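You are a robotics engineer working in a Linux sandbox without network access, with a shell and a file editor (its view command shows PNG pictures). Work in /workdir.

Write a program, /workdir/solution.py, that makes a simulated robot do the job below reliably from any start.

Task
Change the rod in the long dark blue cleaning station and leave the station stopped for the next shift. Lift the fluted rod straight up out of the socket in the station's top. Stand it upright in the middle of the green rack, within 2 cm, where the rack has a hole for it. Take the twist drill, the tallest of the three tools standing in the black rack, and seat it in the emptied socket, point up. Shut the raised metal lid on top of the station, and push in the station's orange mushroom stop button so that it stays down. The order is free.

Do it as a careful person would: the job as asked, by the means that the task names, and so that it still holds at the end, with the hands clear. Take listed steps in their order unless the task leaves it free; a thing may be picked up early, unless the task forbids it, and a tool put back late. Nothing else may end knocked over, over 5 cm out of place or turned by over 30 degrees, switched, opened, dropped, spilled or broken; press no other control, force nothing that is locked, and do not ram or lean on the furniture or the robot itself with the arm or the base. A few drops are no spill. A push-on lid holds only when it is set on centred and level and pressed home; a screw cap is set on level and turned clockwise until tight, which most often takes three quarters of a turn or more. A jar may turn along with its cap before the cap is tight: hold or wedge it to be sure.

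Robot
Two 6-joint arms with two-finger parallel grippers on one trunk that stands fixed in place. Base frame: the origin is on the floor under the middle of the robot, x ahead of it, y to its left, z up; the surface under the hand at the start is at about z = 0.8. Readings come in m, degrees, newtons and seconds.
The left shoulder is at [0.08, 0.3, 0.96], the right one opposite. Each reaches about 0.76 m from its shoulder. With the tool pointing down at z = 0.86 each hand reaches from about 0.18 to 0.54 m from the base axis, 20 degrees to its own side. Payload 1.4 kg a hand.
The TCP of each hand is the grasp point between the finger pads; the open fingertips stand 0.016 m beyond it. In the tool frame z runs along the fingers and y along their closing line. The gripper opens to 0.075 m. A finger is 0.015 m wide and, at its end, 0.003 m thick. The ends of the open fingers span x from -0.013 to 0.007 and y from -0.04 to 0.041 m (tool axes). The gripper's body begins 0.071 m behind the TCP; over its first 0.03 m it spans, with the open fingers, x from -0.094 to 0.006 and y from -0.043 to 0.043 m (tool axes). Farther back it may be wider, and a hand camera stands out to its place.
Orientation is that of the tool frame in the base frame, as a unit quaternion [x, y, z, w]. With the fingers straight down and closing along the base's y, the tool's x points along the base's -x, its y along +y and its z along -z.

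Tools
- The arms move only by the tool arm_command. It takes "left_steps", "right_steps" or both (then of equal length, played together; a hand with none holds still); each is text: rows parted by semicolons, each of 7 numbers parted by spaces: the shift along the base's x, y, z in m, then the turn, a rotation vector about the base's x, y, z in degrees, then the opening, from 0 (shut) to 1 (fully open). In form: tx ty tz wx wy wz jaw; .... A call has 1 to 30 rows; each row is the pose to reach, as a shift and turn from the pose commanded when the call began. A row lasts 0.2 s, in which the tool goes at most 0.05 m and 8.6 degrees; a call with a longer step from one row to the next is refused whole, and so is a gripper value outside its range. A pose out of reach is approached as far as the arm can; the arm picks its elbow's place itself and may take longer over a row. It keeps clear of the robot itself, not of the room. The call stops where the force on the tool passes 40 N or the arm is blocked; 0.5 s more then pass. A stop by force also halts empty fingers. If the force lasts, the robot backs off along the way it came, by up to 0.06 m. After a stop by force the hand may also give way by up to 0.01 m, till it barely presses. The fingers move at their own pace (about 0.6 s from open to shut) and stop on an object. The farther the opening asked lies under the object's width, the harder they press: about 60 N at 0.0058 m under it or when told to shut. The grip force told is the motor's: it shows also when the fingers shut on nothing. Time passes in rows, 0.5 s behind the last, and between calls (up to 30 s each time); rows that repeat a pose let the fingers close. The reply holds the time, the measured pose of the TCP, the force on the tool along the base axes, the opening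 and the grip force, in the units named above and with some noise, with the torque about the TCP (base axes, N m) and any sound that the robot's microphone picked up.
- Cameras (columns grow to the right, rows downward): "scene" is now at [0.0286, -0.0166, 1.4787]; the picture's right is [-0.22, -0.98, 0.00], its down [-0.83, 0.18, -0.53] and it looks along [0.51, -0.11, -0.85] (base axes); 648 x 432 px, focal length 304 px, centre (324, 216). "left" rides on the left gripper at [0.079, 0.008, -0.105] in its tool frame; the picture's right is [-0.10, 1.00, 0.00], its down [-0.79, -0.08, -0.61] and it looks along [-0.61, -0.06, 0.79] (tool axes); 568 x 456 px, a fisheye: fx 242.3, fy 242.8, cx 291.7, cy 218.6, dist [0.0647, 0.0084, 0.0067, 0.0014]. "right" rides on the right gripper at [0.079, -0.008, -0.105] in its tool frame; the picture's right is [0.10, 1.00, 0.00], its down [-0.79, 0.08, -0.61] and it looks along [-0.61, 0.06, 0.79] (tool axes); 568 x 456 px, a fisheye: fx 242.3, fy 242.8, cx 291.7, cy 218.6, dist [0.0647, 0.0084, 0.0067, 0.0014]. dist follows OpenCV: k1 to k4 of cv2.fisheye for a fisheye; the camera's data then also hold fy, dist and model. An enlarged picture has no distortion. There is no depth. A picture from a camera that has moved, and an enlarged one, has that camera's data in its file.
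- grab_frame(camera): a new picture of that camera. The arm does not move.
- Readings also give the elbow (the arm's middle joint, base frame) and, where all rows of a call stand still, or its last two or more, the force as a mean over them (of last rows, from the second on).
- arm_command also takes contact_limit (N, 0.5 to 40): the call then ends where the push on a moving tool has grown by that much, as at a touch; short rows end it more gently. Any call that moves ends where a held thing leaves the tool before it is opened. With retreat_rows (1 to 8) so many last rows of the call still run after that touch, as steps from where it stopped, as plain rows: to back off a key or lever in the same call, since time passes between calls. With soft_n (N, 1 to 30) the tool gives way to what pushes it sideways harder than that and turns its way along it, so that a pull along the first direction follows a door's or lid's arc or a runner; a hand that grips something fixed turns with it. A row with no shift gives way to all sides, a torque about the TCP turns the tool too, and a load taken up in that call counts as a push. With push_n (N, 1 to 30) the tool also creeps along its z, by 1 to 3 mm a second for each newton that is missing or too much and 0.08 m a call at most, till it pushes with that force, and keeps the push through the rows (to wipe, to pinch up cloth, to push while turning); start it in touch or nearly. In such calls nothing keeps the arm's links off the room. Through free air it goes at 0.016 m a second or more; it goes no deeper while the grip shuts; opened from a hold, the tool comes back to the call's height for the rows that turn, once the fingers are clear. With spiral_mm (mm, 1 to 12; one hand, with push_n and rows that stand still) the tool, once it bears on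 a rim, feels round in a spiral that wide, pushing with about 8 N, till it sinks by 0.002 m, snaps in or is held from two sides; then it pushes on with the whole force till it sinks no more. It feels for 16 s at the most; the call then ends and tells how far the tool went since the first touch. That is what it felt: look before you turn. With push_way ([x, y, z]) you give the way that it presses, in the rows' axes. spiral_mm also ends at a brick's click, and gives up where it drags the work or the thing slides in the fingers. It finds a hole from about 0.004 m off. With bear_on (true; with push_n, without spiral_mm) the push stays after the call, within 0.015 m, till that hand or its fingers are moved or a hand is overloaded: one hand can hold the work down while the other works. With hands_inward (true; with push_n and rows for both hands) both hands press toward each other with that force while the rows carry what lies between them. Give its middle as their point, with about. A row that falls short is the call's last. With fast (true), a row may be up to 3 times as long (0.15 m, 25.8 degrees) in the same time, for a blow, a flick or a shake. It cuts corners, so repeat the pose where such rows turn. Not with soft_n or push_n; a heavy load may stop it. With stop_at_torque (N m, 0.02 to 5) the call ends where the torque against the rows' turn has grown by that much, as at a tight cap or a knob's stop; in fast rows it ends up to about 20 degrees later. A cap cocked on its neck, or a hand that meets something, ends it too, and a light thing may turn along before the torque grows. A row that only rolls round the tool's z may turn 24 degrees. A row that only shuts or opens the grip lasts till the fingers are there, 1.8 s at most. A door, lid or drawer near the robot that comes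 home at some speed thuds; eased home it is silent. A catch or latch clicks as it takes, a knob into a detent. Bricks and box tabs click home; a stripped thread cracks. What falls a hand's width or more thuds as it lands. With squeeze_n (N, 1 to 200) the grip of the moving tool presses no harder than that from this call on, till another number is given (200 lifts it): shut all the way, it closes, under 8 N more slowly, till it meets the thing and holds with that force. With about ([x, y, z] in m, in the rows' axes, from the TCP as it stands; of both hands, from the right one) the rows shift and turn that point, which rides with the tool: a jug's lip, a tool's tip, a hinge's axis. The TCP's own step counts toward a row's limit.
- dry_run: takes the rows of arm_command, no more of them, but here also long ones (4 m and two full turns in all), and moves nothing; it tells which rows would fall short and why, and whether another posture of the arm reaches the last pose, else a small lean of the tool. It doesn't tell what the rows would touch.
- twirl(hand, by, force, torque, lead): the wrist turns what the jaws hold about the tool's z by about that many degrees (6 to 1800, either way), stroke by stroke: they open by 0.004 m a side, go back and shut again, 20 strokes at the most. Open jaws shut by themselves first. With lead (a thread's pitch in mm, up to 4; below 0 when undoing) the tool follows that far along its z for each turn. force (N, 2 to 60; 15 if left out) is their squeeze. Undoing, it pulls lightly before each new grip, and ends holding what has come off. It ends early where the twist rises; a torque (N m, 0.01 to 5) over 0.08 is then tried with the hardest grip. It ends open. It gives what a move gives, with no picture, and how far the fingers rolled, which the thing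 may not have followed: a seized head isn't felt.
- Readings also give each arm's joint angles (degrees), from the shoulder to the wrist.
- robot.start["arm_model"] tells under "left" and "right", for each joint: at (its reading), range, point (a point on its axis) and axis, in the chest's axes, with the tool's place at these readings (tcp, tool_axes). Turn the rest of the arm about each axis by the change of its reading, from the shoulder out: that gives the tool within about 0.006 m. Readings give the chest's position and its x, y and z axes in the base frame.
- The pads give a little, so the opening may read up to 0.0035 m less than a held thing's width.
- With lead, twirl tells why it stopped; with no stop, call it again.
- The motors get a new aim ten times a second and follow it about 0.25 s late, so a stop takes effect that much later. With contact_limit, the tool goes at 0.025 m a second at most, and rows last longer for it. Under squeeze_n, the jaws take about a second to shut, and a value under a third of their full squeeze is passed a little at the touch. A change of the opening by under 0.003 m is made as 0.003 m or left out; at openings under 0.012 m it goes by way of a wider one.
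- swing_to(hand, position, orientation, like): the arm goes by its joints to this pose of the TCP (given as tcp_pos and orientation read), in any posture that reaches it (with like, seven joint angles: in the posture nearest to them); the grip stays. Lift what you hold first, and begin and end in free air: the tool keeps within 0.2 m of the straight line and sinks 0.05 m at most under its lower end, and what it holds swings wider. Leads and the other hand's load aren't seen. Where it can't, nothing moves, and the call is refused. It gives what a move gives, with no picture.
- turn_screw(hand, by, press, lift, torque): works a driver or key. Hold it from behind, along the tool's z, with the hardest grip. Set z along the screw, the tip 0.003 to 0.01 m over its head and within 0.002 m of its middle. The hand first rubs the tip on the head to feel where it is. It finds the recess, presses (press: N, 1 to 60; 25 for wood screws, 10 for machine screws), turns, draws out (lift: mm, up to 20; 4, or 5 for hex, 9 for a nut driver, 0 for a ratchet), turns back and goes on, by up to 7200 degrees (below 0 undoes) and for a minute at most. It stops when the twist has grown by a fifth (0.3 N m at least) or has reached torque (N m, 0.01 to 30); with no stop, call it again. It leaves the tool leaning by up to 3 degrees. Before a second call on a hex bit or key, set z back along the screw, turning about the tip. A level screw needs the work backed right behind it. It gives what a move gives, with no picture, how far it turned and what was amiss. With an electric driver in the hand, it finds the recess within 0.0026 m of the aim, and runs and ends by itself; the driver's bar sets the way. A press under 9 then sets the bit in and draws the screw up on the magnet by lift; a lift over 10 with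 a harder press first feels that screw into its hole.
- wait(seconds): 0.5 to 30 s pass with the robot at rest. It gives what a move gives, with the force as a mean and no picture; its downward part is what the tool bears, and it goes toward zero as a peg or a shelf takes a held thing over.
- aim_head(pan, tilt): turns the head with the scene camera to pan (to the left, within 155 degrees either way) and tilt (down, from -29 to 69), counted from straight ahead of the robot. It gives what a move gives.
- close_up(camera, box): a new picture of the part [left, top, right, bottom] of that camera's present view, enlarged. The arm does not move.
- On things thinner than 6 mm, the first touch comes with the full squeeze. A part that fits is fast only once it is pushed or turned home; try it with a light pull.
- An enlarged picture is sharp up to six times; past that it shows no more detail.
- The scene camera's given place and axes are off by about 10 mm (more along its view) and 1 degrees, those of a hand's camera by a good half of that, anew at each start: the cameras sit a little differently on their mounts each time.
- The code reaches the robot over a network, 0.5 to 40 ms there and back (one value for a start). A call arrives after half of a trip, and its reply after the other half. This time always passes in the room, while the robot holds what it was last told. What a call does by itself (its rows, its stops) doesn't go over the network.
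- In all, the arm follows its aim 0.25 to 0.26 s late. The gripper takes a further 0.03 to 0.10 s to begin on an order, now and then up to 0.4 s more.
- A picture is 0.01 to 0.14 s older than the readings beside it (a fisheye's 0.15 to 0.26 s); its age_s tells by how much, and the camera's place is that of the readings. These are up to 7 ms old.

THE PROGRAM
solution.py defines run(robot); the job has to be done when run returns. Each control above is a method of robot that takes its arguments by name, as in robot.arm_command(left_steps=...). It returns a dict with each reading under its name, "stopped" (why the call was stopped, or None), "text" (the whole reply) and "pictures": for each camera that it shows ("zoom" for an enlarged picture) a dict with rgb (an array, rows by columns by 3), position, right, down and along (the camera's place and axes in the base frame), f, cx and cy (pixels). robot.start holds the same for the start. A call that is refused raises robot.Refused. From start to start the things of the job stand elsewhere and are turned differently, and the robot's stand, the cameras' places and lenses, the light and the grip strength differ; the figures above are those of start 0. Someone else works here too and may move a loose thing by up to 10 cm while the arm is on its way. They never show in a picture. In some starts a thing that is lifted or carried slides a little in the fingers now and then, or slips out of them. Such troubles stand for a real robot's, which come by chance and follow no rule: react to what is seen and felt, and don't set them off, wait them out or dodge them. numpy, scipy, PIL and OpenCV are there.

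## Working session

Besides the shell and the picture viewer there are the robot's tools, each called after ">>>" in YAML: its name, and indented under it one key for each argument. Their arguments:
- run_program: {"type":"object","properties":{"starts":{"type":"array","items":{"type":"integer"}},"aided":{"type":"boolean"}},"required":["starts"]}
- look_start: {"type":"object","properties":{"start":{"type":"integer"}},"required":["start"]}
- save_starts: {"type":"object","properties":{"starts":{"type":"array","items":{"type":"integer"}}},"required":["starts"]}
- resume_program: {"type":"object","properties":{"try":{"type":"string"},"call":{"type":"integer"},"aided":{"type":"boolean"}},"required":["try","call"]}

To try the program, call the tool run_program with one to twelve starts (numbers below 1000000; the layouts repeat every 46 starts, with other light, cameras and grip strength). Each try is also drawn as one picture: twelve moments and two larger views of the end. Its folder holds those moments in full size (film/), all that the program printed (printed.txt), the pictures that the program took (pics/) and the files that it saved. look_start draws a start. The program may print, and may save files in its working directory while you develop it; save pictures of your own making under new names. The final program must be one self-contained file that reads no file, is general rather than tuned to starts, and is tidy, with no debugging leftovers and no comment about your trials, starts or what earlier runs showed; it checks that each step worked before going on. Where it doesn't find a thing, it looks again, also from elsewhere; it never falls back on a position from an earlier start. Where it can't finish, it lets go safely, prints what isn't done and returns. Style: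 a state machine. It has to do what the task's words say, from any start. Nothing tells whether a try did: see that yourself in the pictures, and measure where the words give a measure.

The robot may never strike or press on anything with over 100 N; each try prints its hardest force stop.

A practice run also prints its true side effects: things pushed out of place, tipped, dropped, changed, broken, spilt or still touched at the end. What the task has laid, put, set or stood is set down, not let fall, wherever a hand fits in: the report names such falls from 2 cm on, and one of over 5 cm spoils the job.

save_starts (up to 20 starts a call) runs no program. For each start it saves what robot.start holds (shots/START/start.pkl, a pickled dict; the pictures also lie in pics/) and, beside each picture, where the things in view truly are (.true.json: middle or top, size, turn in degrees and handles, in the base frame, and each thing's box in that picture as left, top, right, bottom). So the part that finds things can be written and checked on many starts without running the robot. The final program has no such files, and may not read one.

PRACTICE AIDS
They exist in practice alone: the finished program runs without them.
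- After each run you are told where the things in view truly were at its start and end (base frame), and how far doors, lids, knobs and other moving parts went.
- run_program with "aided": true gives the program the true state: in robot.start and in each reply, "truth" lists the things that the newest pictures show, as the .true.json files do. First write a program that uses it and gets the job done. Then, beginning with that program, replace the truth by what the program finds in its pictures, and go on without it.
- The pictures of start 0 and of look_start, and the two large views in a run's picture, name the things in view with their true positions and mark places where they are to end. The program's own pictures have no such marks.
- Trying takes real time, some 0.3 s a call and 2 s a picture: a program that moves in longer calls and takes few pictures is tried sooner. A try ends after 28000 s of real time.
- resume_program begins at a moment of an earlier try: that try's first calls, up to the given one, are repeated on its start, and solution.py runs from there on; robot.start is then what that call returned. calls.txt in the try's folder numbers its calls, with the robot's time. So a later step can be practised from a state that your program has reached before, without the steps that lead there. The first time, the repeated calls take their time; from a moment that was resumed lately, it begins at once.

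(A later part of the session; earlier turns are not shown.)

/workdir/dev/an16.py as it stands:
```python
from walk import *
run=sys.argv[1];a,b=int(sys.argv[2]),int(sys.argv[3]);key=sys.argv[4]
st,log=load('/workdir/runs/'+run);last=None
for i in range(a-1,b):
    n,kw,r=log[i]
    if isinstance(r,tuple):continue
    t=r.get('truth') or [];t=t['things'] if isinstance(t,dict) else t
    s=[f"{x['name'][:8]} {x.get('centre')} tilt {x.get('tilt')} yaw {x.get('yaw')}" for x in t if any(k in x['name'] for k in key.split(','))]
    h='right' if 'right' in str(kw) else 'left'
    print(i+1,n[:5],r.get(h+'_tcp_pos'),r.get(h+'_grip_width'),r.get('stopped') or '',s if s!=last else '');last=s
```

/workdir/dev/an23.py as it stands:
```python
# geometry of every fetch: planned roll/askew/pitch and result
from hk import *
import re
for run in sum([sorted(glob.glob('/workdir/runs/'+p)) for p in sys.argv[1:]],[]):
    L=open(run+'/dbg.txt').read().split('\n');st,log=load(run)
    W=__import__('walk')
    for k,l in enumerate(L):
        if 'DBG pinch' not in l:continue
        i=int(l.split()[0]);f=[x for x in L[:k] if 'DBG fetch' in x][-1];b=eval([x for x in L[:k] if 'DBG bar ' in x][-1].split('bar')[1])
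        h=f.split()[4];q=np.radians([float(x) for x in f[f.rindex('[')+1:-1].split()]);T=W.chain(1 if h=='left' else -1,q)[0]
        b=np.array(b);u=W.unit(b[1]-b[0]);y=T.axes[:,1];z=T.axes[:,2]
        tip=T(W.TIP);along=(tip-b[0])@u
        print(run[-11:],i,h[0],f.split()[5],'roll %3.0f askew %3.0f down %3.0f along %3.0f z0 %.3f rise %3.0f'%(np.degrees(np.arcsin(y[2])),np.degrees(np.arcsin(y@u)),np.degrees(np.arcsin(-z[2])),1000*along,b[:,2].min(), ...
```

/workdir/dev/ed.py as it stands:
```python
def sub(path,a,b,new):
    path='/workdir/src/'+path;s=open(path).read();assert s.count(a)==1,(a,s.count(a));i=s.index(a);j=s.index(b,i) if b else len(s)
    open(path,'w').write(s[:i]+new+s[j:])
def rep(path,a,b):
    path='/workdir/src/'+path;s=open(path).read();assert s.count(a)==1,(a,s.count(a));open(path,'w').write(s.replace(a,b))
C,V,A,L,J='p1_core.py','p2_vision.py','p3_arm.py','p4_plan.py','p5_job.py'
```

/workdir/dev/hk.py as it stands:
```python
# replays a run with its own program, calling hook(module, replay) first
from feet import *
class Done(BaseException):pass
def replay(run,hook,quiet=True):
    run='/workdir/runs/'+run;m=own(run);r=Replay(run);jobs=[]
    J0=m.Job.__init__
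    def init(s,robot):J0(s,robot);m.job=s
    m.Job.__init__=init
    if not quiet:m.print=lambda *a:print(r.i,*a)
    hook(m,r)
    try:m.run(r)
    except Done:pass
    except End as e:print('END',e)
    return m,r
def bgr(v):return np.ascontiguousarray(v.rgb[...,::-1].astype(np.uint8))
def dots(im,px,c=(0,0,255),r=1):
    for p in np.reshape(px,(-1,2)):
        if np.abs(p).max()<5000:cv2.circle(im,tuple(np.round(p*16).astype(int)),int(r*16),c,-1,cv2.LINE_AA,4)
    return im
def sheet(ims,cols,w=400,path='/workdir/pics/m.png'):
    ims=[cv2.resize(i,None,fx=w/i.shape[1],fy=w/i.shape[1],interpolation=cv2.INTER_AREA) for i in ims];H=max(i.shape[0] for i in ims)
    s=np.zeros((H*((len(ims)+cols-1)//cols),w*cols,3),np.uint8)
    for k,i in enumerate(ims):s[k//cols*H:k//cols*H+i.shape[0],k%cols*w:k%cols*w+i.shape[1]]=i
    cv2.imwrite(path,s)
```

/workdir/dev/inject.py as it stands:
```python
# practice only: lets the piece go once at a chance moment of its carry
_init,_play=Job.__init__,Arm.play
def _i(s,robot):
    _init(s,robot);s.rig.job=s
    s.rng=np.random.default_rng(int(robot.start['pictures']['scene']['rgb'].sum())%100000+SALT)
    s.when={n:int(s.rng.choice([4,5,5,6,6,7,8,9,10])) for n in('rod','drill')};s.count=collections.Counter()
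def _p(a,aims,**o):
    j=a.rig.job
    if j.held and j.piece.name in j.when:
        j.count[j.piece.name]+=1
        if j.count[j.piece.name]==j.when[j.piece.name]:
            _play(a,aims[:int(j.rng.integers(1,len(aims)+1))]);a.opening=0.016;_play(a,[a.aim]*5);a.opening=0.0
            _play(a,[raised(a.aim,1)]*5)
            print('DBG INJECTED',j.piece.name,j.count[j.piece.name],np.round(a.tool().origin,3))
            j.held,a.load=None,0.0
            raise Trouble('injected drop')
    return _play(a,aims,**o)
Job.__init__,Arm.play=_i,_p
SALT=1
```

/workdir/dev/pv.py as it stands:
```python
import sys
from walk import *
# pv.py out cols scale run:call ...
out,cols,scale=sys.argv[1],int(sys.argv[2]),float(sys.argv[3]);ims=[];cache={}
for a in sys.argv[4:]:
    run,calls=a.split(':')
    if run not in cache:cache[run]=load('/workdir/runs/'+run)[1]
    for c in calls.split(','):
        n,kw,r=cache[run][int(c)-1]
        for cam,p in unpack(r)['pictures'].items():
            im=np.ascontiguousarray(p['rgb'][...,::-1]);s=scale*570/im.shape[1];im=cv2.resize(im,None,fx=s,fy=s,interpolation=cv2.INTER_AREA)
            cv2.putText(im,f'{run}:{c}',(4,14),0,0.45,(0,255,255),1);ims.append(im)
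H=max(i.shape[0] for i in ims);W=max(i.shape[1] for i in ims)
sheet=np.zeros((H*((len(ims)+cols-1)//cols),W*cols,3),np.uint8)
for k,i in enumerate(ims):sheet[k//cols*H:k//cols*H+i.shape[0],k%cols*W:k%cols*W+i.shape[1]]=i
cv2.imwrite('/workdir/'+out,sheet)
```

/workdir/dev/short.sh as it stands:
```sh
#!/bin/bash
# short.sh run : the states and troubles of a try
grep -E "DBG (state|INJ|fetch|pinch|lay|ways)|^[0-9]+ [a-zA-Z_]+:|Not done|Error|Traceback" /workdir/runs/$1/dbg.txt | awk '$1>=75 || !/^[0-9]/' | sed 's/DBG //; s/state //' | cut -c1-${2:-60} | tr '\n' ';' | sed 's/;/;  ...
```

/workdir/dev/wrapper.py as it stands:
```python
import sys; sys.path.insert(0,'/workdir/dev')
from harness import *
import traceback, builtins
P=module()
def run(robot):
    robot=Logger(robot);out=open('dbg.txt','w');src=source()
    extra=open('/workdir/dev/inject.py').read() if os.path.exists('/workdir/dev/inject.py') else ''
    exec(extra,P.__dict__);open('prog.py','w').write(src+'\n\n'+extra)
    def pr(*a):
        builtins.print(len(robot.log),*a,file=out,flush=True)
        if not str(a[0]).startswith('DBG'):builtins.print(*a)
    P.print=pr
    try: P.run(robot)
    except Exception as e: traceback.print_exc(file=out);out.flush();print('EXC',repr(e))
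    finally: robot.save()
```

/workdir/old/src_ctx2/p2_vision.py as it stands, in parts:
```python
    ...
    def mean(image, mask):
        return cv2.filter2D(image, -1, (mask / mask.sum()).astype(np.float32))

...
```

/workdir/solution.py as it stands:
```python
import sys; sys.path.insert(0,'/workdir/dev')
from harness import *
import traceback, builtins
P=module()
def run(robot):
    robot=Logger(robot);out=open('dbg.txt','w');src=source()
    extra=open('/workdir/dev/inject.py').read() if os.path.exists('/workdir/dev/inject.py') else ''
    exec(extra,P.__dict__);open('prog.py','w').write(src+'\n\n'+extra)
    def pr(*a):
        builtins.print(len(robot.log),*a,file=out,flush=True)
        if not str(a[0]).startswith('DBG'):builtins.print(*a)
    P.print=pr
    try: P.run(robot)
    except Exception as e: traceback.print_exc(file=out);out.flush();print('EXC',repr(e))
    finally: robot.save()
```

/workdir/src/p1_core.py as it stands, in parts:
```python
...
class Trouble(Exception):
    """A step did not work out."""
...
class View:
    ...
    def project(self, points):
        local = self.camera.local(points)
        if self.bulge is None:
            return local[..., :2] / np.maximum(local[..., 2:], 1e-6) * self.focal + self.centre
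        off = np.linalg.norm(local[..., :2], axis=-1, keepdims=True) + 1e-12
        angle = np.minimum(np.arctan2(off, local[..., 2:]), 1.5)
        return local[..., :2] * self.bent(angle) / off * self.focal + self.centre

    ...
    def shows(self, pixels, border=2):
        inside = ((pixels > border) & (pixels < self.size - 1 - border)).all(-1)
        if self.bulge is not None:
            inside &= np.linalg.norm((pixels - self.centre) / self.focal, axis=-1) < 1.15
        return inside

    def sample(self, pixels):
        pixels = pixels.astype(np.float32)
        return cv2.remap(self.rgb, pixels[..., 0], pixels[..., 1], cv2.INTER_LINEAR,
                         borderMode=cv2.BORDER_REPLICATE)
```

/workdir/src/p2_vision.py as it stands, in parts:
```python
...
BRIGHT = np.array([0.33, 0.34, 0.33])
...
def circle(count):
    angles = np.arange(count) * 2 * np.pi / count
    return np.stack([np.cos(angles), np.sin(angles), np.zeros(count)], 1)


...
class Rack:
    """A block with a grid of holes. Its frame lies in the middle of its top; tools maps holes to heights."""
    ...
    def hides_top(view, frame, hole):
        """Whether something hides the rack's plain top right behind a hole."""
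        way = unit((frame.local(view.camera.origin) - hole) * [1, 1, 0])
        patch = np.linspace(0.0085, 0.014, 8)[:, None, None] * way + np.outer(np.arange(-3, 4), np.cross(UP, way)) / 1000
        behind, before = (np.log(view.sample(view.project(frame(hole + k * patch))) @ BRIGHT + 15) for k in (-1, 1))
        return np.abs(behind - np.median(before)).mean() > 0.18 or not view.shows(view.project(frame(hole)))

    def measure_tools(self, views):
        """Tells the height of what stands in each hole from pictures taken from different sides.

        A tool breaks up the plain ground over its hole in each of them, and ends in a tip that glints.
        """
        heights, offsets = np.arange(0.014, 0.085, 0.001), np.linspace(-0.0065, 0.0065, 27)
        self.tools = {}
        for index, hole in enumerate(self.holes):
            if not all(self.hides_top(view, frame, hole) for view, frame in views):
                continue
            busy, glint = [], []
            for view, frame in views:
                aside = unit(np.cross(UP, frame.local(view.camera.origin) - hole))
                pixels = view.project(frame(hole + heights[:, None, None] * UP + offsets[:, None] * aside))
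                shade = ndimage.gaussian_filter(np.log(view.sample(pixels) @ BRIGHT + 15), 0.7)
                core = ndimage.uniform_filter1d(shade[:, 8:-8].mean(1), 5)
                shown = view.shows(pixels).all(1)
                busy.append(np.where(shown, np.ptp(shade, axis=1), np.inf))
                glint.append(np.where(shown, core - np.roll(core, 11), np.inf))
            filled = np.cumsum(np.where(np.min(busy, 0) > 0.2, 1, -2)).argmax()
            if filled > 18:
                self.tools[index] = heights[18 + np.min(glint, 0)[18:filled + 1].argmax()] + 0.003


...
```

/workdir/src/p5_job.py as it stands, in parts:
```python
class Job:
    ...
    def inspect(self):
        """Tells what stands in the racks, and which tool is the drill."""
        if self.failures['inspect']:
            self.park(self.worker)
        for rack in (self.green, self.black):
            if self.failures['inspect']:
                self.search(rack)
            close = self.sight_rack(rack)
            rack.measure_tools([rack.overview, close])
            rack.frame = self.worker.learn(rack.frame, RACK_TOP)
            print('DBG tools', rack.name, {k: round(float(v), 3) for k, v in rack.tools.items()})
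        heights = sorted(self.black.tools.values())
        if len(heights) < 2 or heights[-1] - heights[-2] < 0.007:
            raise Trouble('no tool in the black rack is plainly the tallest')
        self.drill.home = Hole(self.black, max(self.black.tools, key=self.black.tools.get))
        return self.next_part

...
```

```bash
cd /workdir/dev; python3 an23.py '032*' | cut -c1-200; echo; ./short.sh 032_start33 70; echo; ./short.sh 032_start25 70
```

```text
032_start12 641 r True roll   0 askew   0 down  78 along  75 z0 0.839 rise   0 | touch  [ 1.3  0.3 -3.4] pinch  0.0087 [-1.1  5.5 -3.6]
032_start12 671 r True roll   0 askew   1 down  78 along  75 z0 0.839 rise   1 | touch  [ 0.   1.3 -3. ] pinch  0.009 [-4.5  9.9 -3.3]
032_start25 142 l True roll  -1 askew -12 down  64 along  43 z0 0.805 rise   0 | touch  [ 0.1 -0.5 -3.3] pinch  0.009 [ 1.5 -0.6 -3.6]
032_start25 412 l False roll  15 askew   0 down  -0 along  46 z0 0.881 rise  86 | touch  [ 2.   2.1 42.1] pinch  0.0358 [ 2.   2.1 42.1]
032_start25 442 l False roll  12 askew   0 down  13 along  42 z0 0.880 rise  87 | touch  [ 0.3 -0.  -9.2] pinch  0.0 [ -0.2  -0.2 -12.1]
032_start25 473 l False roll -14 askew  12 down  20 along  13 z0 0.881 rise   0 | touch  [ 2.7  1.2 -0.4] pinch  0.0088 [ 3.4  1.1 -4.5]
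032_start25 512 l True roll  -0 askew   0 down  74 along  69 z0 0.805 rise   0 | touch  [ 1.3  1.  -1.9] pinch  0.009 [-7.   1.8 -2.5]
032_start33 159 l True roll   1 askew -12 down  65 along  44 z0 0.840 rise   0 | touch  [ 0.7  0.4 -5.1] pinch  0.0088 [ 0.4 -1.5 -4.9]
032_start33 280 l False roll  -1 askew  -0 down   9 along  34 z0 0.880 rise  88 | touch  [ 1.7  3.  19.8] pinch  0.0359 [ 1.7  3.  19.8]
032_start33 308 l False roll   0 askew   0 down  28 along  39 z0 0.880 rise  88 | touch  [ -0.1  -1.2 -10.8] pinch  0.0 [ -0.1  -0.5 -15.1]
032_start33 335 l False roll  -0 askew   0 down   7 along  41 z0 0.880 rise  88 | touch  [ 0.3  1.  20.8] pinch  0.0359 [ 0.3  1.  20.8]
032_start33 362 l False roll   0 askew   1 down   8 along  41 z0 0.880 rise  88 | touch  [ 0.7  0.  21.2] pinch  0.0359 [ 0.7  0.  21.2]
032_start33 390 l False roll  -0 askew  -0 down  28 along  33 z0 0.880 rise  88 | touch  [ 0.8 -1.4 -7.1] pinch  0.0 [ -0.3  -1.5 -15.6]
032_start33 419 l False roll  -0 askew   0 down   8 along  39 z0 0.880 rise  88 | touch  [ 1.1  2.3 24.3] pinch  0.0359 [ 1.1  2.3 24.3]
032_start33 447 l False roll   0 askew  -0 down  24 along  17 z0 0.881 rise  32 | touch  [-1.1  1.6 18. ] pinch  0.0359 [-1.1  1.6 18. ]
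032_start33 478 l False roll   0 askew   1 down   7 along  43 z0 0.880 rise  88 | touch  [ 1.2  2.  26.2] pinch  0.0359 [ 1.2  2.  26.2]
032_start33 507 l False roll   0 askew   0 down  24 along  13 z0 0.881 rise  32 | touch  [-1.7  0.7 12.2] pinch  0.0359 [-1.7  0.7 12.2]
032_start33 535 l False roll  -0 askew  -0 down   8 along  39 z0 0.880 rise  88 | touch  [ 1.3  1.  23.3] pinch  0.0359 [ 1.3  1.  23.3]
032_start33 565 l False roll   0 askew   0 down  28 along  36 z0 0.880 rise  88 | touch  [ 1.6 -0.2 -6.9] pinch  0.0 [  0.    0.  -11.5]
032_start33 592 l False roll  -1 askew  -1 down  20 along  14 z0 0.881 rise   0 | touch  [ 1.1 -0.5 -4.9] pinch  0.0088 [ 2.4 -2.  -4.9]
032_start33 628 l True roll   0 askew  -1 down  70 along  60 z0 0.806 rise   0 | touch  [-0.3 -0.8 -3.7] pinch  0.0091 [-3.2  0.7 -4. ]
/032_start4 459 l False roll  -0 askew  -1 down  20 along  40 z0 0.880 rise   0 | touch  [-6.8 -0.9 -2.9] pinch  0.0089 [-1.6 -4.7 -3. ]
/032_start4 496 l True roll  -1 askew   1 down  65 along  56 z0 0.805 rise   0 | touch  [-2.  -0.9 -3.4] pinch  0.0089 [-7.4 -1.3 -3.9]

76 take_piece; 94 set_piece; 105 INJECTED rod 9 [0.356 0.294 0.946]; 105 set_piece: injected drop; 105 find_piece; 133 seek_piece; 146 ways 0.313 -1.26 0 [(2, [[0.263, 0.332, 0.84], [0.326, 0.254, 0.84; 146 fetch_piece; 146 fetch 19.0 left True [0.285 0.305 0.853] [54.  0. 39.] [-0.91  0. ; 150 fetch 17.2 left True [0.277 0.311 0.853] [54.  0. 39.] [-0.91  0. ; 153 fetch 17.2 left True [0.278 0.31  0.853] [54.  0. 39.] [-0.91  0. ; 159 pinch 0.0088 [ 0.4 -1.5 -4.9]; 161 set_piece; 208 find_piece; 212 next_part; 212 choose_drill; 227 take_piece; 243 set_piece; 250 INJECTED drill 8 [0.749 0.314 1.012]; 250 set_piece: injected drop; 250 find_piece; 254 seek_piece; 267 ways 0.249 0.64 0 [(7, [[0.739,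 0.314, 0.882], [0.817, 0.342, 0.91; 267 fetch_piece; 267 fetch 8.3 left False [0.753 0.319 0.899] [22.  0. -6.] [-0.71  0. ; 271 fetch 10.5 left False [0.723 0.319 0.93 ] [42.  0. 28.] [-0.94  0.; 274 fetch 10.0 left False [0.725 0.33  0.925] [44.  0. 11.] [-1.  0.  ; 280 pinch 0.0359 [ 1.7  3.  19.8]; 281 fetch_piece: the fingers missed the drill; 282 seek_piece; 295 ways 0.248 0.62 1 [(6, [[0.739, 0.314, 0.882], [0.818, 0.342, 0.91; 295 fetch_piece; 295 fetch 8.3 left False [0.753 0.319 0.899] [22.  0. -6.] [-0.71  0. ; 299 fetch 10.5 left False [0.723 0.319 0.93 ] [42.  0. 28.] [-0.94  0.; 302 fetch 10.5 left False [0.724 0.329 0.93 ] [42.  0. 28.] [-0.94  0.; 308 pinch 0.0 [ -0.1  -0.5 -15.1]; 309 fetch_piece: the fingers missed the drill; 309 seek_piece; 322 ways 0.251 0.77 2 [(7, [[0.74, 0.314, 0.881], [0.818, 0.343, 0.913; 322 fetch_piece; 322 fetch 8.3 left False [0.754 0.319 0.899] [22.  0. -6.] [-0.71  0. ; 326 fetch 10.5 left False [0.724 0.317 0.93 ] [42.  0. 28.] [-0.94  0.; 329 fetch 10.0 left False [0.726 0.328 0.925] [44.  0. 11.] [-1.  0.  ; 335 pinch 0.0359 [ 0.3  1.  20.8]; 336 fetch_piece: the fingers missed the drill; 336 seek_piece; 349 ways 0.247 0.8 3 [(7, [[0.739, 0.314, 0.882], [0.818, 0.342, 0.912; 349 fetch_piece; 349 fetch 8.3 left False [0.753 0.319 0.899] [22.  0. -6.] [-0.71  0. ; 353 fetch 10.5 left False [0.724 0.316 0.93 ] [42.  0. 28.] [-0.94  0.; 356 fetch 10.0 left False [0.728 0.328 0.925] [44.  0. 11.] [-1.  0.  ; 362 pinch 0.0359 [ 0.7  0.  21.2]; 363 fetch_piece: the fingers missed the drill; 364 seek_piece; 377 ways 0.25 0.79 4 [(6, [[0.739, 0.314, 0.882], [0.818, 0.342, 0.912; 377 fetch_piece; 377 fetch 8.3 left False [0.753 0.319 0.899] [22.  0. -6.] [-0.71  0. ; 381 fetch 10.5 left False [0.723 0.318 0.93 ] [42.  0. 28.] [-0.94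  0.; 384 fetch 10.5 left False [0.723 0.327 0.93 ] [42.  0. 28.] [-0.94  0.; 390 pinch 0.0 [ -0.3  -1.5 -15.6]; 391 fetch_piece: the fingers missed the drill; 391 seek_piece; 404 ways 0.25 0.74 5 [(6, [[0.739, 0.314, 0.881], [0.818, 0.342, 0.913; 404 fetch_piece; 404 fetch 8.3 left False [0.753 0.319 0.899] [22.  0. -6.] [-0.71  0. ; 408 fetch 10.5 left False [0.725 0.32  0.93 ] [42.  0. 28.] [-0.94  0.; 411 fetch 10.0 left False [0.725 0.331 0.925] [44.  0. 11.] [-1.  0.  ; 419 pinch 0.0359 [ 1.1  2.3 24.3]; 420 fetch_piece: the fingers missed the drill; 421 seek_piece; 434 ways 0.251 0.8 6 [(6, [[0.74, 0.314, 0.881], [0.818, 0.342, 0.913]; 434 fetch_piece; 434 fetch 8.3 left False [0.753 0.319 0.899] [22.  0. -6.] [-0.71  0. ; 438 fetch -2.3 left False [0.772 0.323 0.894] [13.  0.  3.] [-0.71  0.; 441 fetch -22.5 left False [0.782 0.323 0.894] [13.  0.  3.] [-0.71  0; 447 pinch 0.0359 [-1.1  1.6 18. ]; 448 fetch_piece: the fingers missed the drill; 450 seek_piece; 463 ways 0.25 0.88 7 [(6, [[0.74, 0.314, 0.881], [0.818, 0.342, 0.913]; 463 fetch_piece; 463 fetch 8.3 left False [0.754 0.319 0.899] [22.  0. -6.] [-0.71  0. ; 467 fetch 10.5 left False [0.725 0.32  0.93 ] [42.  0. 28.] [-0.94  0.; 470 fetch 10.0 left False [0.726 0.331 0.925] [44.  0. 11.] [-1.  0.  ; 478 pinch 0.0359 [ 1.2  2.  26.2]; 479 fetch_piece: the fingers missed the drill; 480 seek_piece; 493 ways 0.249 0.58 8 [(7, [[0.739, 0.314, 0.882], [0.817, 0.342, 0.91; 493 fetch_piece; 493 fetch 8.3 left False [0.753 0.319 0.899] [22.  0. -6.] [-0.71  0. ; 497 fetch -2.1 left False [0.773 0.322 0.894] [13.  0.  3.] [-0.71  0.; 500 fetch -0.5 left False [0.771 0.321 0.894] [13.  0.  3.] [-0.71  0.; 507 pinch 0.0359 [-1.7  0.7 12.2]; 508 fetch_piece: the fingers missed the drill; 509 seek_piece; 522 ways 0.252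 0.75 9 [(7, [[0.74, 0.314, 0.881], [0.818, 0.342, 0.913; 522 fetch_piece; 522 fetch 8.3 left False [0.753 0.319 0.899] [22.  0. -6.] [-0.71  0. ; 526 fetch 10.5 left False [0.724 0.321 0.93 ] [42.  0. 28.] [-0.94  0.; 529 fetch 10.0 left False [0.725 0.332 0.925] [44.  0. 11.] [-1.  0.  ; 535 pinch 0.0359 [ 1.3  1.  23.3]; 536 fetch_piece: the fingers missed the drill; 537 seek_piece; 550 ways 0.25 0.82 10 [(6, [[0.739, 0.314, 0.882], [0.818, 0.342, 0.91; 550 fetch_piece; 550 fetch 8.3 left False [0.753 0.319 0.899] [22.  0. -6.] [-0.71  0. ; 554 fetch 10.5 left False [0.724 0.319 0.93 ] [42.  0. 28.] [-0.94  0.; 557 fetch 10.5 left False [0.724 0.328 0.93 ] [42.  0. 28.] [-0.94  0.; 565 pinch 0.0 [  0.    0.  -11.5]; 566 fetch_piece: the fingers missed the drill; 566 seek_piece; 579 ways 0.249 1.51 0 [(5, [[0.743, 0.317, 0.881], [0.822, 0.357, 0.88; 579 fetch_piece; 579 fetch 7.1 left False [0.742 0.316 0.888] [6. 0. 4.] [-0.34  0.    ; 583 fetch 7.3 left False [0.742 0.324 0.89 ] [8. 0. 3.] [-0.47  0.    ; 586 fetch 7.1 left False [0.738 0.318 0.888] [6. 0. 4.] [-0.34  0.    ; 592 pinch 0.0088 [ 2.4 -2.  -4.9]; 594 lay_piece; 594 lay 25.6 [[0.289, 0.448, 0.836], [0.331, 0.521, 0.807]] [ 18. -12.; 602 seek_piece; 615 ways 0.307 1.96 0 [(6, [[0.3, 0.441, 0.806], [0.346, 0.517, 0.806]; 615 fetch_piece; 615 fetch 19.0 left True [0.334 0.498 0.818] [58.  0. 35.] [-0.94  0. ; 619 fetch 19.0 left True [0.322 0.502 0.818] [58.  0. 35.] [-0.94  0. ; 622 fetch 19.0 left True [0.321 0.503 0.818] [58.  0. 35.] [-0.94  0. ; 628 pinch 0.0091 [-3.2  0.7 -4. ]; 630 set_piece; 673 find_piece; 677 next_part; 677 finish; 

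91 set_piece; 104 INJECTED rod 10 [0.466 0.316 0.954]; 104 set_piece: injected drop; 104 find_piece; 116 seek_piece; 129 ways 0.298 -1.57 0 [(2, [[0.602, 0.313, 0.805], [0.667, 0.236, 0.8; 129 fetch_piece; 129 fetch 15.2 left True [0.626 0.288 0.817] [54.  0. 39.] [-0.91  0. ; 133 fetch 16.1 left True [0.624 0.295 0.817] [54.  0. 39.] [-0.91  0. ; 136 fetch 16.5 left True [0.623 0.298 0.817] [54.  0. 39.] [-0.91  0. ; 142 pinch 0.009 [ 1.5 -0.6 -3.6]; 144 set_piece; 188 find_piece; 192 next_part; 192 choose_drill; 207 take_piece; 222 set_piece; 229 INJECTED drill 8 [0.78  0.296 1.015]; 229 set_piece: injected drop; 229 find_piece; 233 seek_piece; 246 ways 0.196 0.82 0 [(9, [[0.763, 0.291, 0.881], [0.845, 0.319, 0.90; 246 fetch_piece; 246 fetch 7.4 left False [0.764 0.292 0.892] [10.  0.  3.] [-0.57  0. ; 250 fetch 8.1 left False [0.749 0.298 0.927] [42.  0. 28.] [-0.94  0. ; 253 fetch_piece: the drill was not made out where it lies; 253 seek_piece; 266 ways 0.191 0.84 1 [(10, [[0.764, 0.291, 0.881], [0.846, 0.32, 0.90; 266 fetch_piece; 266 fetch 7.4 left False [0.765 0.292 0.891] [10.  0.  3.] [-0.57  0. ; 270 fetch 8.7 left False [0.752 0.304 0.928] [42.  0. 28.] [-0.94  0. ; 273 fetch_piece: the drill was not made out where it lies; 273 seek_piece; 286 ways 0.192 0.93 2 [(9, [[0.763, 0.291, 0.881], [0.845, 0.319, 0.90; 286 fetch_piece; 286 fetch 7.4 left False [0.765 0.292 0.892] [10.  0.  3.] [-0.57  0. ; 290 fetch 8.1 left False [0.748 0.296 0.927] [42.  0. 28.] [-0.94  0. ; 293 fetch_piece: the drill was not made out where it lies; 293 seek_piece; 306 ways 0.191 0.75 3 [(9, [[0.763, 0.291, 0.881], [0.845, 0.319, 0.90; 306 fetch_piece; 306 fetch 7.4 left False [0.765 0.292 0.892] [10.  0.  3.] [-0.57  0. ; 310 fetch 8.7 left False [0.751 0.302 0.928] [42.  0. 28.] [-0.94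  0. ; 313 fetch_piece: the drill was not made out where it lies; 313 seek_piece; 326 ways 0.189 0.76 4 [(9, [[0.763, 0.291, 0.881], [0.845, 0.319, 0.90; 327 ways 0.074 -0.48 0 [(8, [[0.184, 0.413, 0.816], [0.212, 0.497, 0.8; 327 fetch_piece; 327 fetch 10.2 left False [0.2   0.46  0.822] [-42.   0.  -2.] [ 0.94 ; 331 fetch_piece: the drill was not made out where it lies; 333 seek_piece; 346 ways 0.191 0.72 4 [(9, [[0.763, 0.291, 0.881], [0.845, 0.319, 0.90; 347 ways 0.072 -0.07 0 [(10, [[0.174, 0.392, 0.857], [0.201, 0.461, 0.; 347 fetch_piece; 347 fetch 5.1 left False [0.199 0.45  0.829] [-17.   0.  17.] [ 0.97 -; 351 fetch_piece: the drill was not made out where it lies; 353 seek_piece; 366 ways 0.192 0.85 4 [(9, [[0.763, 0.291, 0.881], [0.845, 0.319, 0.90; 366 fetch_piece; 366 fetch 7.4 left False [0.764 0.291 0.892] [10.  0.  3.] [-0.57  0. ; 370 fetch 8.7 left False [0.75  0.302 0.928] [42.  0. 28.] [-0.94  0. ; 373 fetch 8.2 left False [0.763 0.314 0.924] [44.  0. 11.] [-1.  0.  0; 381 fetch_piece: the left arm was stopped: stopped in row 2 (left hand; 384 seek_piece; 397 ways 0.192 0.86 5 [(9, [[0.763, 0.291, 0.881], [0.845, 0.319, 0.90; 397 fetch_piece; 397 fetch 7.4 left False [0.765 0.292 0.892] [10.  0.  3.] [-0.57  0. ; 401 fetch 8.7 left False [0.749 0.303 0.928] [42.  0. 28.] [-0.94  0. ; 404 fetch 8.2 left False [0.765 0.317 0.924] [44.  0. 11.] [-1.  0.  0; 412 pinch 0.0358 [ 2.   2.1 42.1]; 413 fetch_piece: the fingers missed the drill; 415 seek_piece; 428 ways 0.187 0.54 6 [(9, [[0.763, 0.291, 0.881], [0.845, 0.32, 0.902; 428 fetch_piece; 428 fetch 7.4 left False [0.765 0.292 0.892] [10.  0.  3.] [-0.57  0. ; 432 fetch 8.7 left False [0.749 0.303 0.928] [42.  0. 28.] [-0.94  0. ; 435 fetch 8.1 left False [0.761 0.311 0.927] [42.  0. 28.] [-0.94  0. ; 442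 pinch 0.0 [ -0.2  -0.2 -12.1]; 443 fetch_piece: the fingers missed the drill; 443 seek_piece; 456 ways 0.224 1.62 0 [(4, [[0.768, 0.297, 0.881], [0.823, 0.367, 0.88; 456 fetch_piece; 456 fetch -13.1 left False [0.764 0.299 0.888] [6. 0. 4.] [-0.34  0.  ; 460 fetch -12.0 left False [0.759 0.3   0.888] [6. 0. 4.] [-0.34  0.  ; 463 fetch -9.7 left False [0.756 0.3   0.888] [6. 0. 4.] [-0.34  0.   ; 473 pinch 0.0088 [ 3.4  1.1 -4.5]; 475 lay_piece; 475 lay 25.4 [[0.359, 0.447, 0.835], [0.374, 0.53, 0.807]] [  9.  11. ; 484 seek_piece; 497 ways 0.319 1.82 0 [(3, [[0.37, 0.444, 0.805], [0.388, 0.531, 0.805; 497 fetch_piece; 497 fetch 19.0 left True [0.386 0.518 0.818] [70.  0. 33.] [-0.96  0. ; 501 fetch 19.0 left True [0.378 0.525 0.818] [70.  0. 33.] [-0.96  0. ; 504 fetch 19.0 left True [0.377 0.526 0.818] [70.  0. 33.] [-0.96  0. ; 512 pinch 0.009 [-7.   1.8 -2.5]; 514 set_piece; 546 find_piece; 550 next_part; 550 finish; 
```

```bash
cd /workdir/dev; python3 an16.py 032_start33 250 275 'carbide drill' | cut -c1-200 | head; cat b7.py; python3 b7.py 032_start33:270,273 032_start25:249,252
```

```text
250 arm_c [0.748, 0.3164, 1.0183] 0.0  ['carbide  [0.742, 0.321, 0.919] tilt 0 yaw 91.0']
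251 arm_c [0.6301, 0.3387, 1.0166] 0.0  
252 close None None  
253 close None None  
254 close None None  
255 arm_c [0.3376, 0.3253, 1.0263] 0.0  
256 arm_c [0.1062, 0.5767, 1.0264] 0.0  
257 arm_c [0.1082, -0.5731, 1.0157] 0.0  
258 aim_h [0.1062, 0.5768, 1.0265] 0.0  
259 grab_ None None  
from hk import *
ims=[]
def mk(calls):
  def hook(m,r):
    of=m.fit_bar;last={}
    def ff(view,ends,reach):
        out=of(view,ends,reach);last['v']=view;last['e']=out[1];return out
    m.fit_bar=ff
    op=m.Job.plan_fetch
    def pf(s,ends,arms):
        p=op(s,ends,arms)
        if r.i in calls:
            v=last['v'];im=bgr(v);dots(im,v.project(np.linspace(ends[0],ends[1],12)),r=2)
            for y in(-.5,.5):dots(im,v.project(p.tool(np.array([[0.004,y*p.opening,0.016]]))),(0,255,0),4)
            dots(im,v.project(p.arm.tool()(m.FINGERTIPS)),(255,255,0),4);ims.append(im)
            print(r.i,np.degrees(p.arm.bias),p.arm.mount,v.camera.origin)
        if r.i>=max(calls):raise Done()
        return p
    m.Job.plan_fetch=pf
  return hook
for a in sys.argv[1:]:
    run,c=a.split(':');replay(run,mk([int(x) for x in c.split(',')]))
sheet(ims,3,440)Traceback (most recent call last):
  File "/workdir/dev/b7.py", line 23, in <module>
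    sheet(ims,3,440)
    ~~~~~^^^^^^^^^^^
  File "/workdir/dev/hk.py", line 21, in sheet
    ims=[cv2.resize(i,None,fx=w/i.shape[1],fy=w/i.shape[1],interpolation=cv2.INTER_AREA) for i in ims];H=max(i.shape[0] for i in ims)
                                                                                                         ~~~^^^^^^^^^^^^^^^^^^^^^^^^^
ValueError: max() iterable argument is empty
```

```bash
cd /workdir/dev; python3 b7.py 032_start33:271,274 032_start25:250; python3 pv.py /workdir/pics/m2.png 3 0.8 032_start33:266,270,273 032_start25:245,249,252; python3 an16.py 032_start33 250 290 'carbide drill' | grep carb | cut -c1-200 | head
```

```text
271 [ 0.      0.5559  0.0226 -0.2237  0.6585 -0.0539] [ 0.0013  0.0019 -0.0067] [0.593  0.2815 1.0349]
274 [ 0.      0.5559  0.0226 -0.2237  0.6585 -0.0539] [ 0.0013  0.0019 -0.0067] [0.5755 0.3601 1.0519]
250 [ 0.      0.4292 -0.0943  0.3559 -0.0966 -2.4241] [-0.0102  0.0002  0.0237] [0.6387 0.2681 1.0251]
250 arm_c [0.748, 0.3164, 1.0183] 0.0  ['carbide  [0.742, 0.321, 0.919] tilt 0 yaw 91.0']
```

View /workdir/pics/m.png

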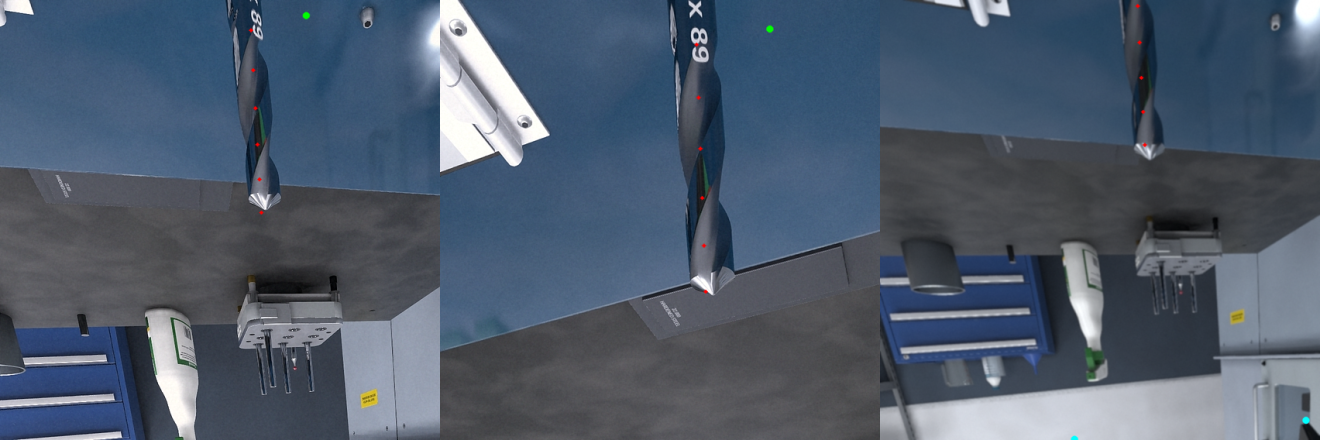

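View /workdir/pics/m2.png

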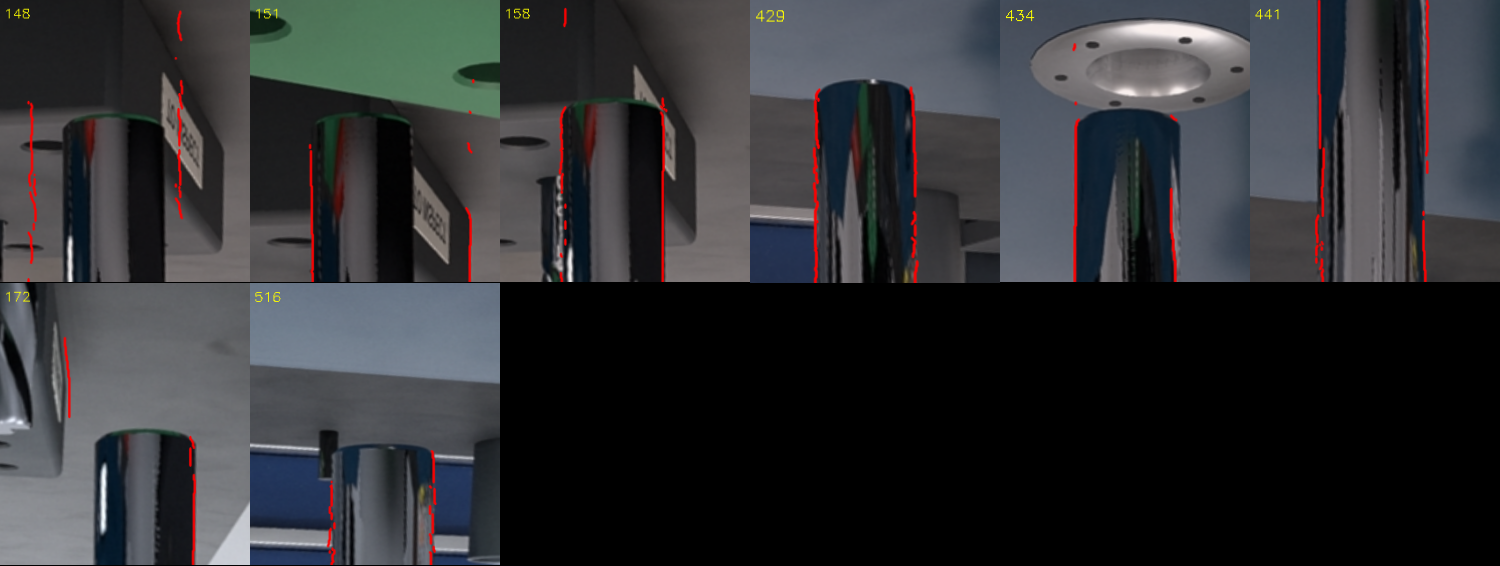

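```bash
cd /workdir/dev; grep -n "DBG tools black" ../runs/*_start12/dbg.txt ../runs/*_start42/dbg.txt| cut -c1-140; grep -h "DBG tools black" ../runs/*/dbg.txt | awk -F: '{print NF-1}' | sort | uniq -c; cat > t1.py <<'E'
from hk import *
def hook(m,r):
    om=m.Rack.measure_tools
    def mt(s,views):
        om(s,views)
        if s.rows==4:
            ims=[]
            for v,f in views:
                im=bgr(v)
                for k,h in enumerate(s.holes):
                    p=v.project(f(h));cv2.putText(im,str(k),tuple(p.astype(int)),0,.5,(0,0,255) if s.hides_top(v,f,h) else (0,255,0),1)
                ims.append(im)
            sheet(ims,2,640);print(s.tools);raise Done()
    m.Rack.measure_tools=mt
replay(sys.argv[1],hook)
E
python3 t1.py 032_start12
```

```text
../runs/018_start12/dbg.txt:16:43 DBG tools black rack {2: 0.046, 5: 0.06, 9: 0.049}
../runs/019_start12/dbg.txt:16:43 DBG tools black rack {2: 0.046, 5: 0.06, 9: 0.049}
../runs/019_start12/dbg.txt:78:113 DBG tools black rack {2: 0.046, 5: 0.059, 9: 0.049}
../runs/032_start12/dbg.txt:24:48 DBG tools black rack {2: 0.048, 5: 0.061}
      1 0
      1 2
     65 3
      2 4
{2: np.float64(0.04799999999999997), 5: np.float64(0.060999999999999964)}grep: ../runs/*_start42/dbg.txt: No such file or directory
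```

View /workdir/pics/m.png

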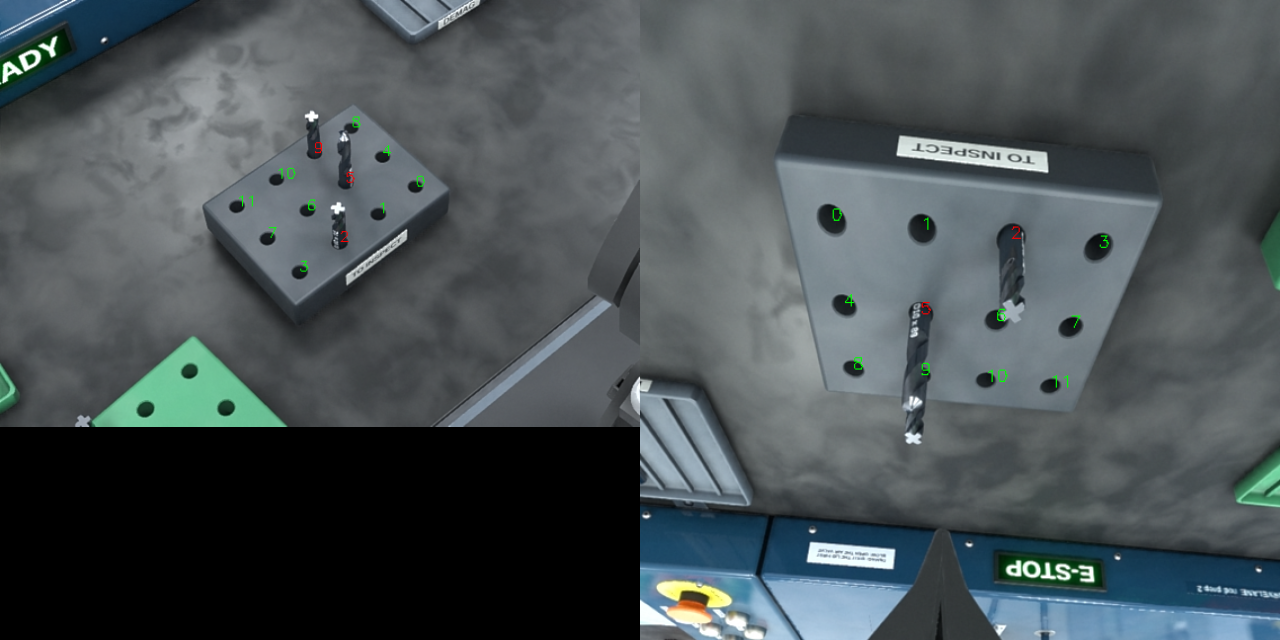

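```bash
cd /workdir/dev; python3 - <<'E'
import glob,re,numpy as np
rows=[]
for f in sorted(glob.glob('../runs/0[23]*/dbg.txt')):
    for l in open(f):
        if 'DBG stands' in l:
            n=[float(x) for x in re.findall(r'-?\d+\.\d*(?:e-?\d+)?',l.split('stands')[1].replace('float64',''))]
            if len(n)==4 and min(n[:2])>0.4: rows.append((abs(n[2]+n[3])/2,f[8:19],l.split()[0],np.round(n,2)))
rows.sort(key=lambda r:-r[0])
print(len(rows))
for r in rows[:14]:print(r)
E
cat tools3.py | head -30
```

```text
88
(1.4, '032_start12', '557', array([ 0.68,  0.84, -3.5 ,  6.3 ]))
(1.0, '031_start33', '98', array([ 0.99,  0.95, -6.2 ,  4.2 ]))
(0.8000000000000003, '026_start21', '186', array([ 0.99,  0.89, -4.1 ,  5.7 ]))
(0.6499999999999999, '028_start11', '137', array([ 0.99,  0.69, -4.4 ,  5.7 ]))
(0.5499999999999998, '032_start12', '585', array([ 0.96,  0.99, -4.4 ,  5.5 ]))
(0.5, '026_start14', '109', array([ 0.99,  0.82, -5.4 ,  4.4 ]))
(0.5, '026_start16', '191', array([ 0.86,  0.99, -4.5 ,  5.5 ]))
(0.5, '031_start35', '132', array([ 0.86,  0.99, -4.5 ,  5.5 ]))
(0.4500000000000002, '023_start29', '129', array([ 0.88,  0.84, -5.4 ,  4.5 ]))
(0.4500000000000002, '026_start21', '128', array([ 0.97,  0.82, -5.4 ,  4.5 ]))
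(0.4500000000000002, '027_start11', '123', array([ 1.06,  0.86, -5.4 ,  4.5 ]))
(0.44999999999999973, '031_start47', '208', array([ 0.99,  0.9 , -5.3 ,  4.4 ]))
(0.40000000000000036, '026_start15', '117', array([ 0.99,  0.76, -5.4 ,  4.6 ]))
(0.40000000000000036, '026_start4/', '112', array([ 0.99,  0.81, -5.4 ,  4.6 ]))
from walk import *
for d in pickle.load(open('tools.pkl','rb')):
    rack=Rack('r',d['rows'],d['rows']==3);views=[(View({**p,'rgb':cv2.imdecode(p['rgb'],1)}),Frame(o,a)) for p,o,a in d['views']]
    rack.measure_tools(views)
    s=''
    for v,f in views[1:]:
        rack.frame=f
        for k in rack.tools:
            sil=Silhouette(v,Hole(rack,k).mouth(),0.003,0.016);s+=str(sil.shares(0.003,0.016).round(1))
    print(d['run'],{k:round(float(v),3) for k,v in rack.tools.items()},s)
```

```bash
cd /workdir/dev; rm -f inject.py; cp -r ../src ../old/src_ctx8; python3 - <<'E'
from ed import *
sub(V,"        behind, before = (np.log(","\n    def measure_tools",'''        behind, around = (np.log(view.sample(view.project(frame(hole + points))) @ BRIGHT + 15)
                          for points in (-patch, 0.012 * circle(32)))
        return np.abs(behind - np.median(around)).mean() > 0.18 or not view.shows(view.project(frame(hole)))
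''')
rep(J,'''        if len(heights) < 2 or heights[-1] - heights[-2] < 0.007:
''','''        if len(heights) != 3 and self.failures['inspect'] < 2:
            raise Trouble('the three tools in the black rack were not told apart')
        if len(heights) < 2 or heights[-1] - heights[-2] < 0.007:
''')
E
cat > t2.py <<'E'
from hk import *
import walk as W
def mk(run):
  def hook(m,r):
    om=m.Rack.measure_tools
    def mt(s,views):
        om(s,views);k=W.Rack('r',s.rows,s.green);k.measure_tools([(v,f) for v,f in views])
        if set(k.tools)!=set(s.tools) or len(k.tools)!=(3 if s.rows==4 else 1):print(run,s.tools,k.tools)
        if s.rows==4:raise Done()
    m.Rack.measure_tools=mt
  return hook
for run in sorted(glob.glob('/workdir/runs/03[12]*')+glob.glob('/workdir/runs/02[6-8]*')):
    run=os.path.basename(run)
    try:replay(run,mk(run))
    except Exception as e:print(run,repr(e))
print('ok')
E
time python3 t2.py
```

```text
026_start11 {} {9: np.float64(0.04699999999999998)}
032_start12 {2: np.float64(0.04799999999999997), 5: np.float64(0.060999999999999964)} {2: np.float64(0.04799999999999997), 5: np.float64(0.060999999999999964), 9: np.float64(0.048999999999999974)}
ok
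real	2m23.900s
user	2m29.223s
sys	0m6.502s
```

```bash
cd /workdir; cp dev/wrapper.py solution.py; ls dev/inject.py
```

```text
ls: cannot access 'dev/inject.py': No such file or directory
```

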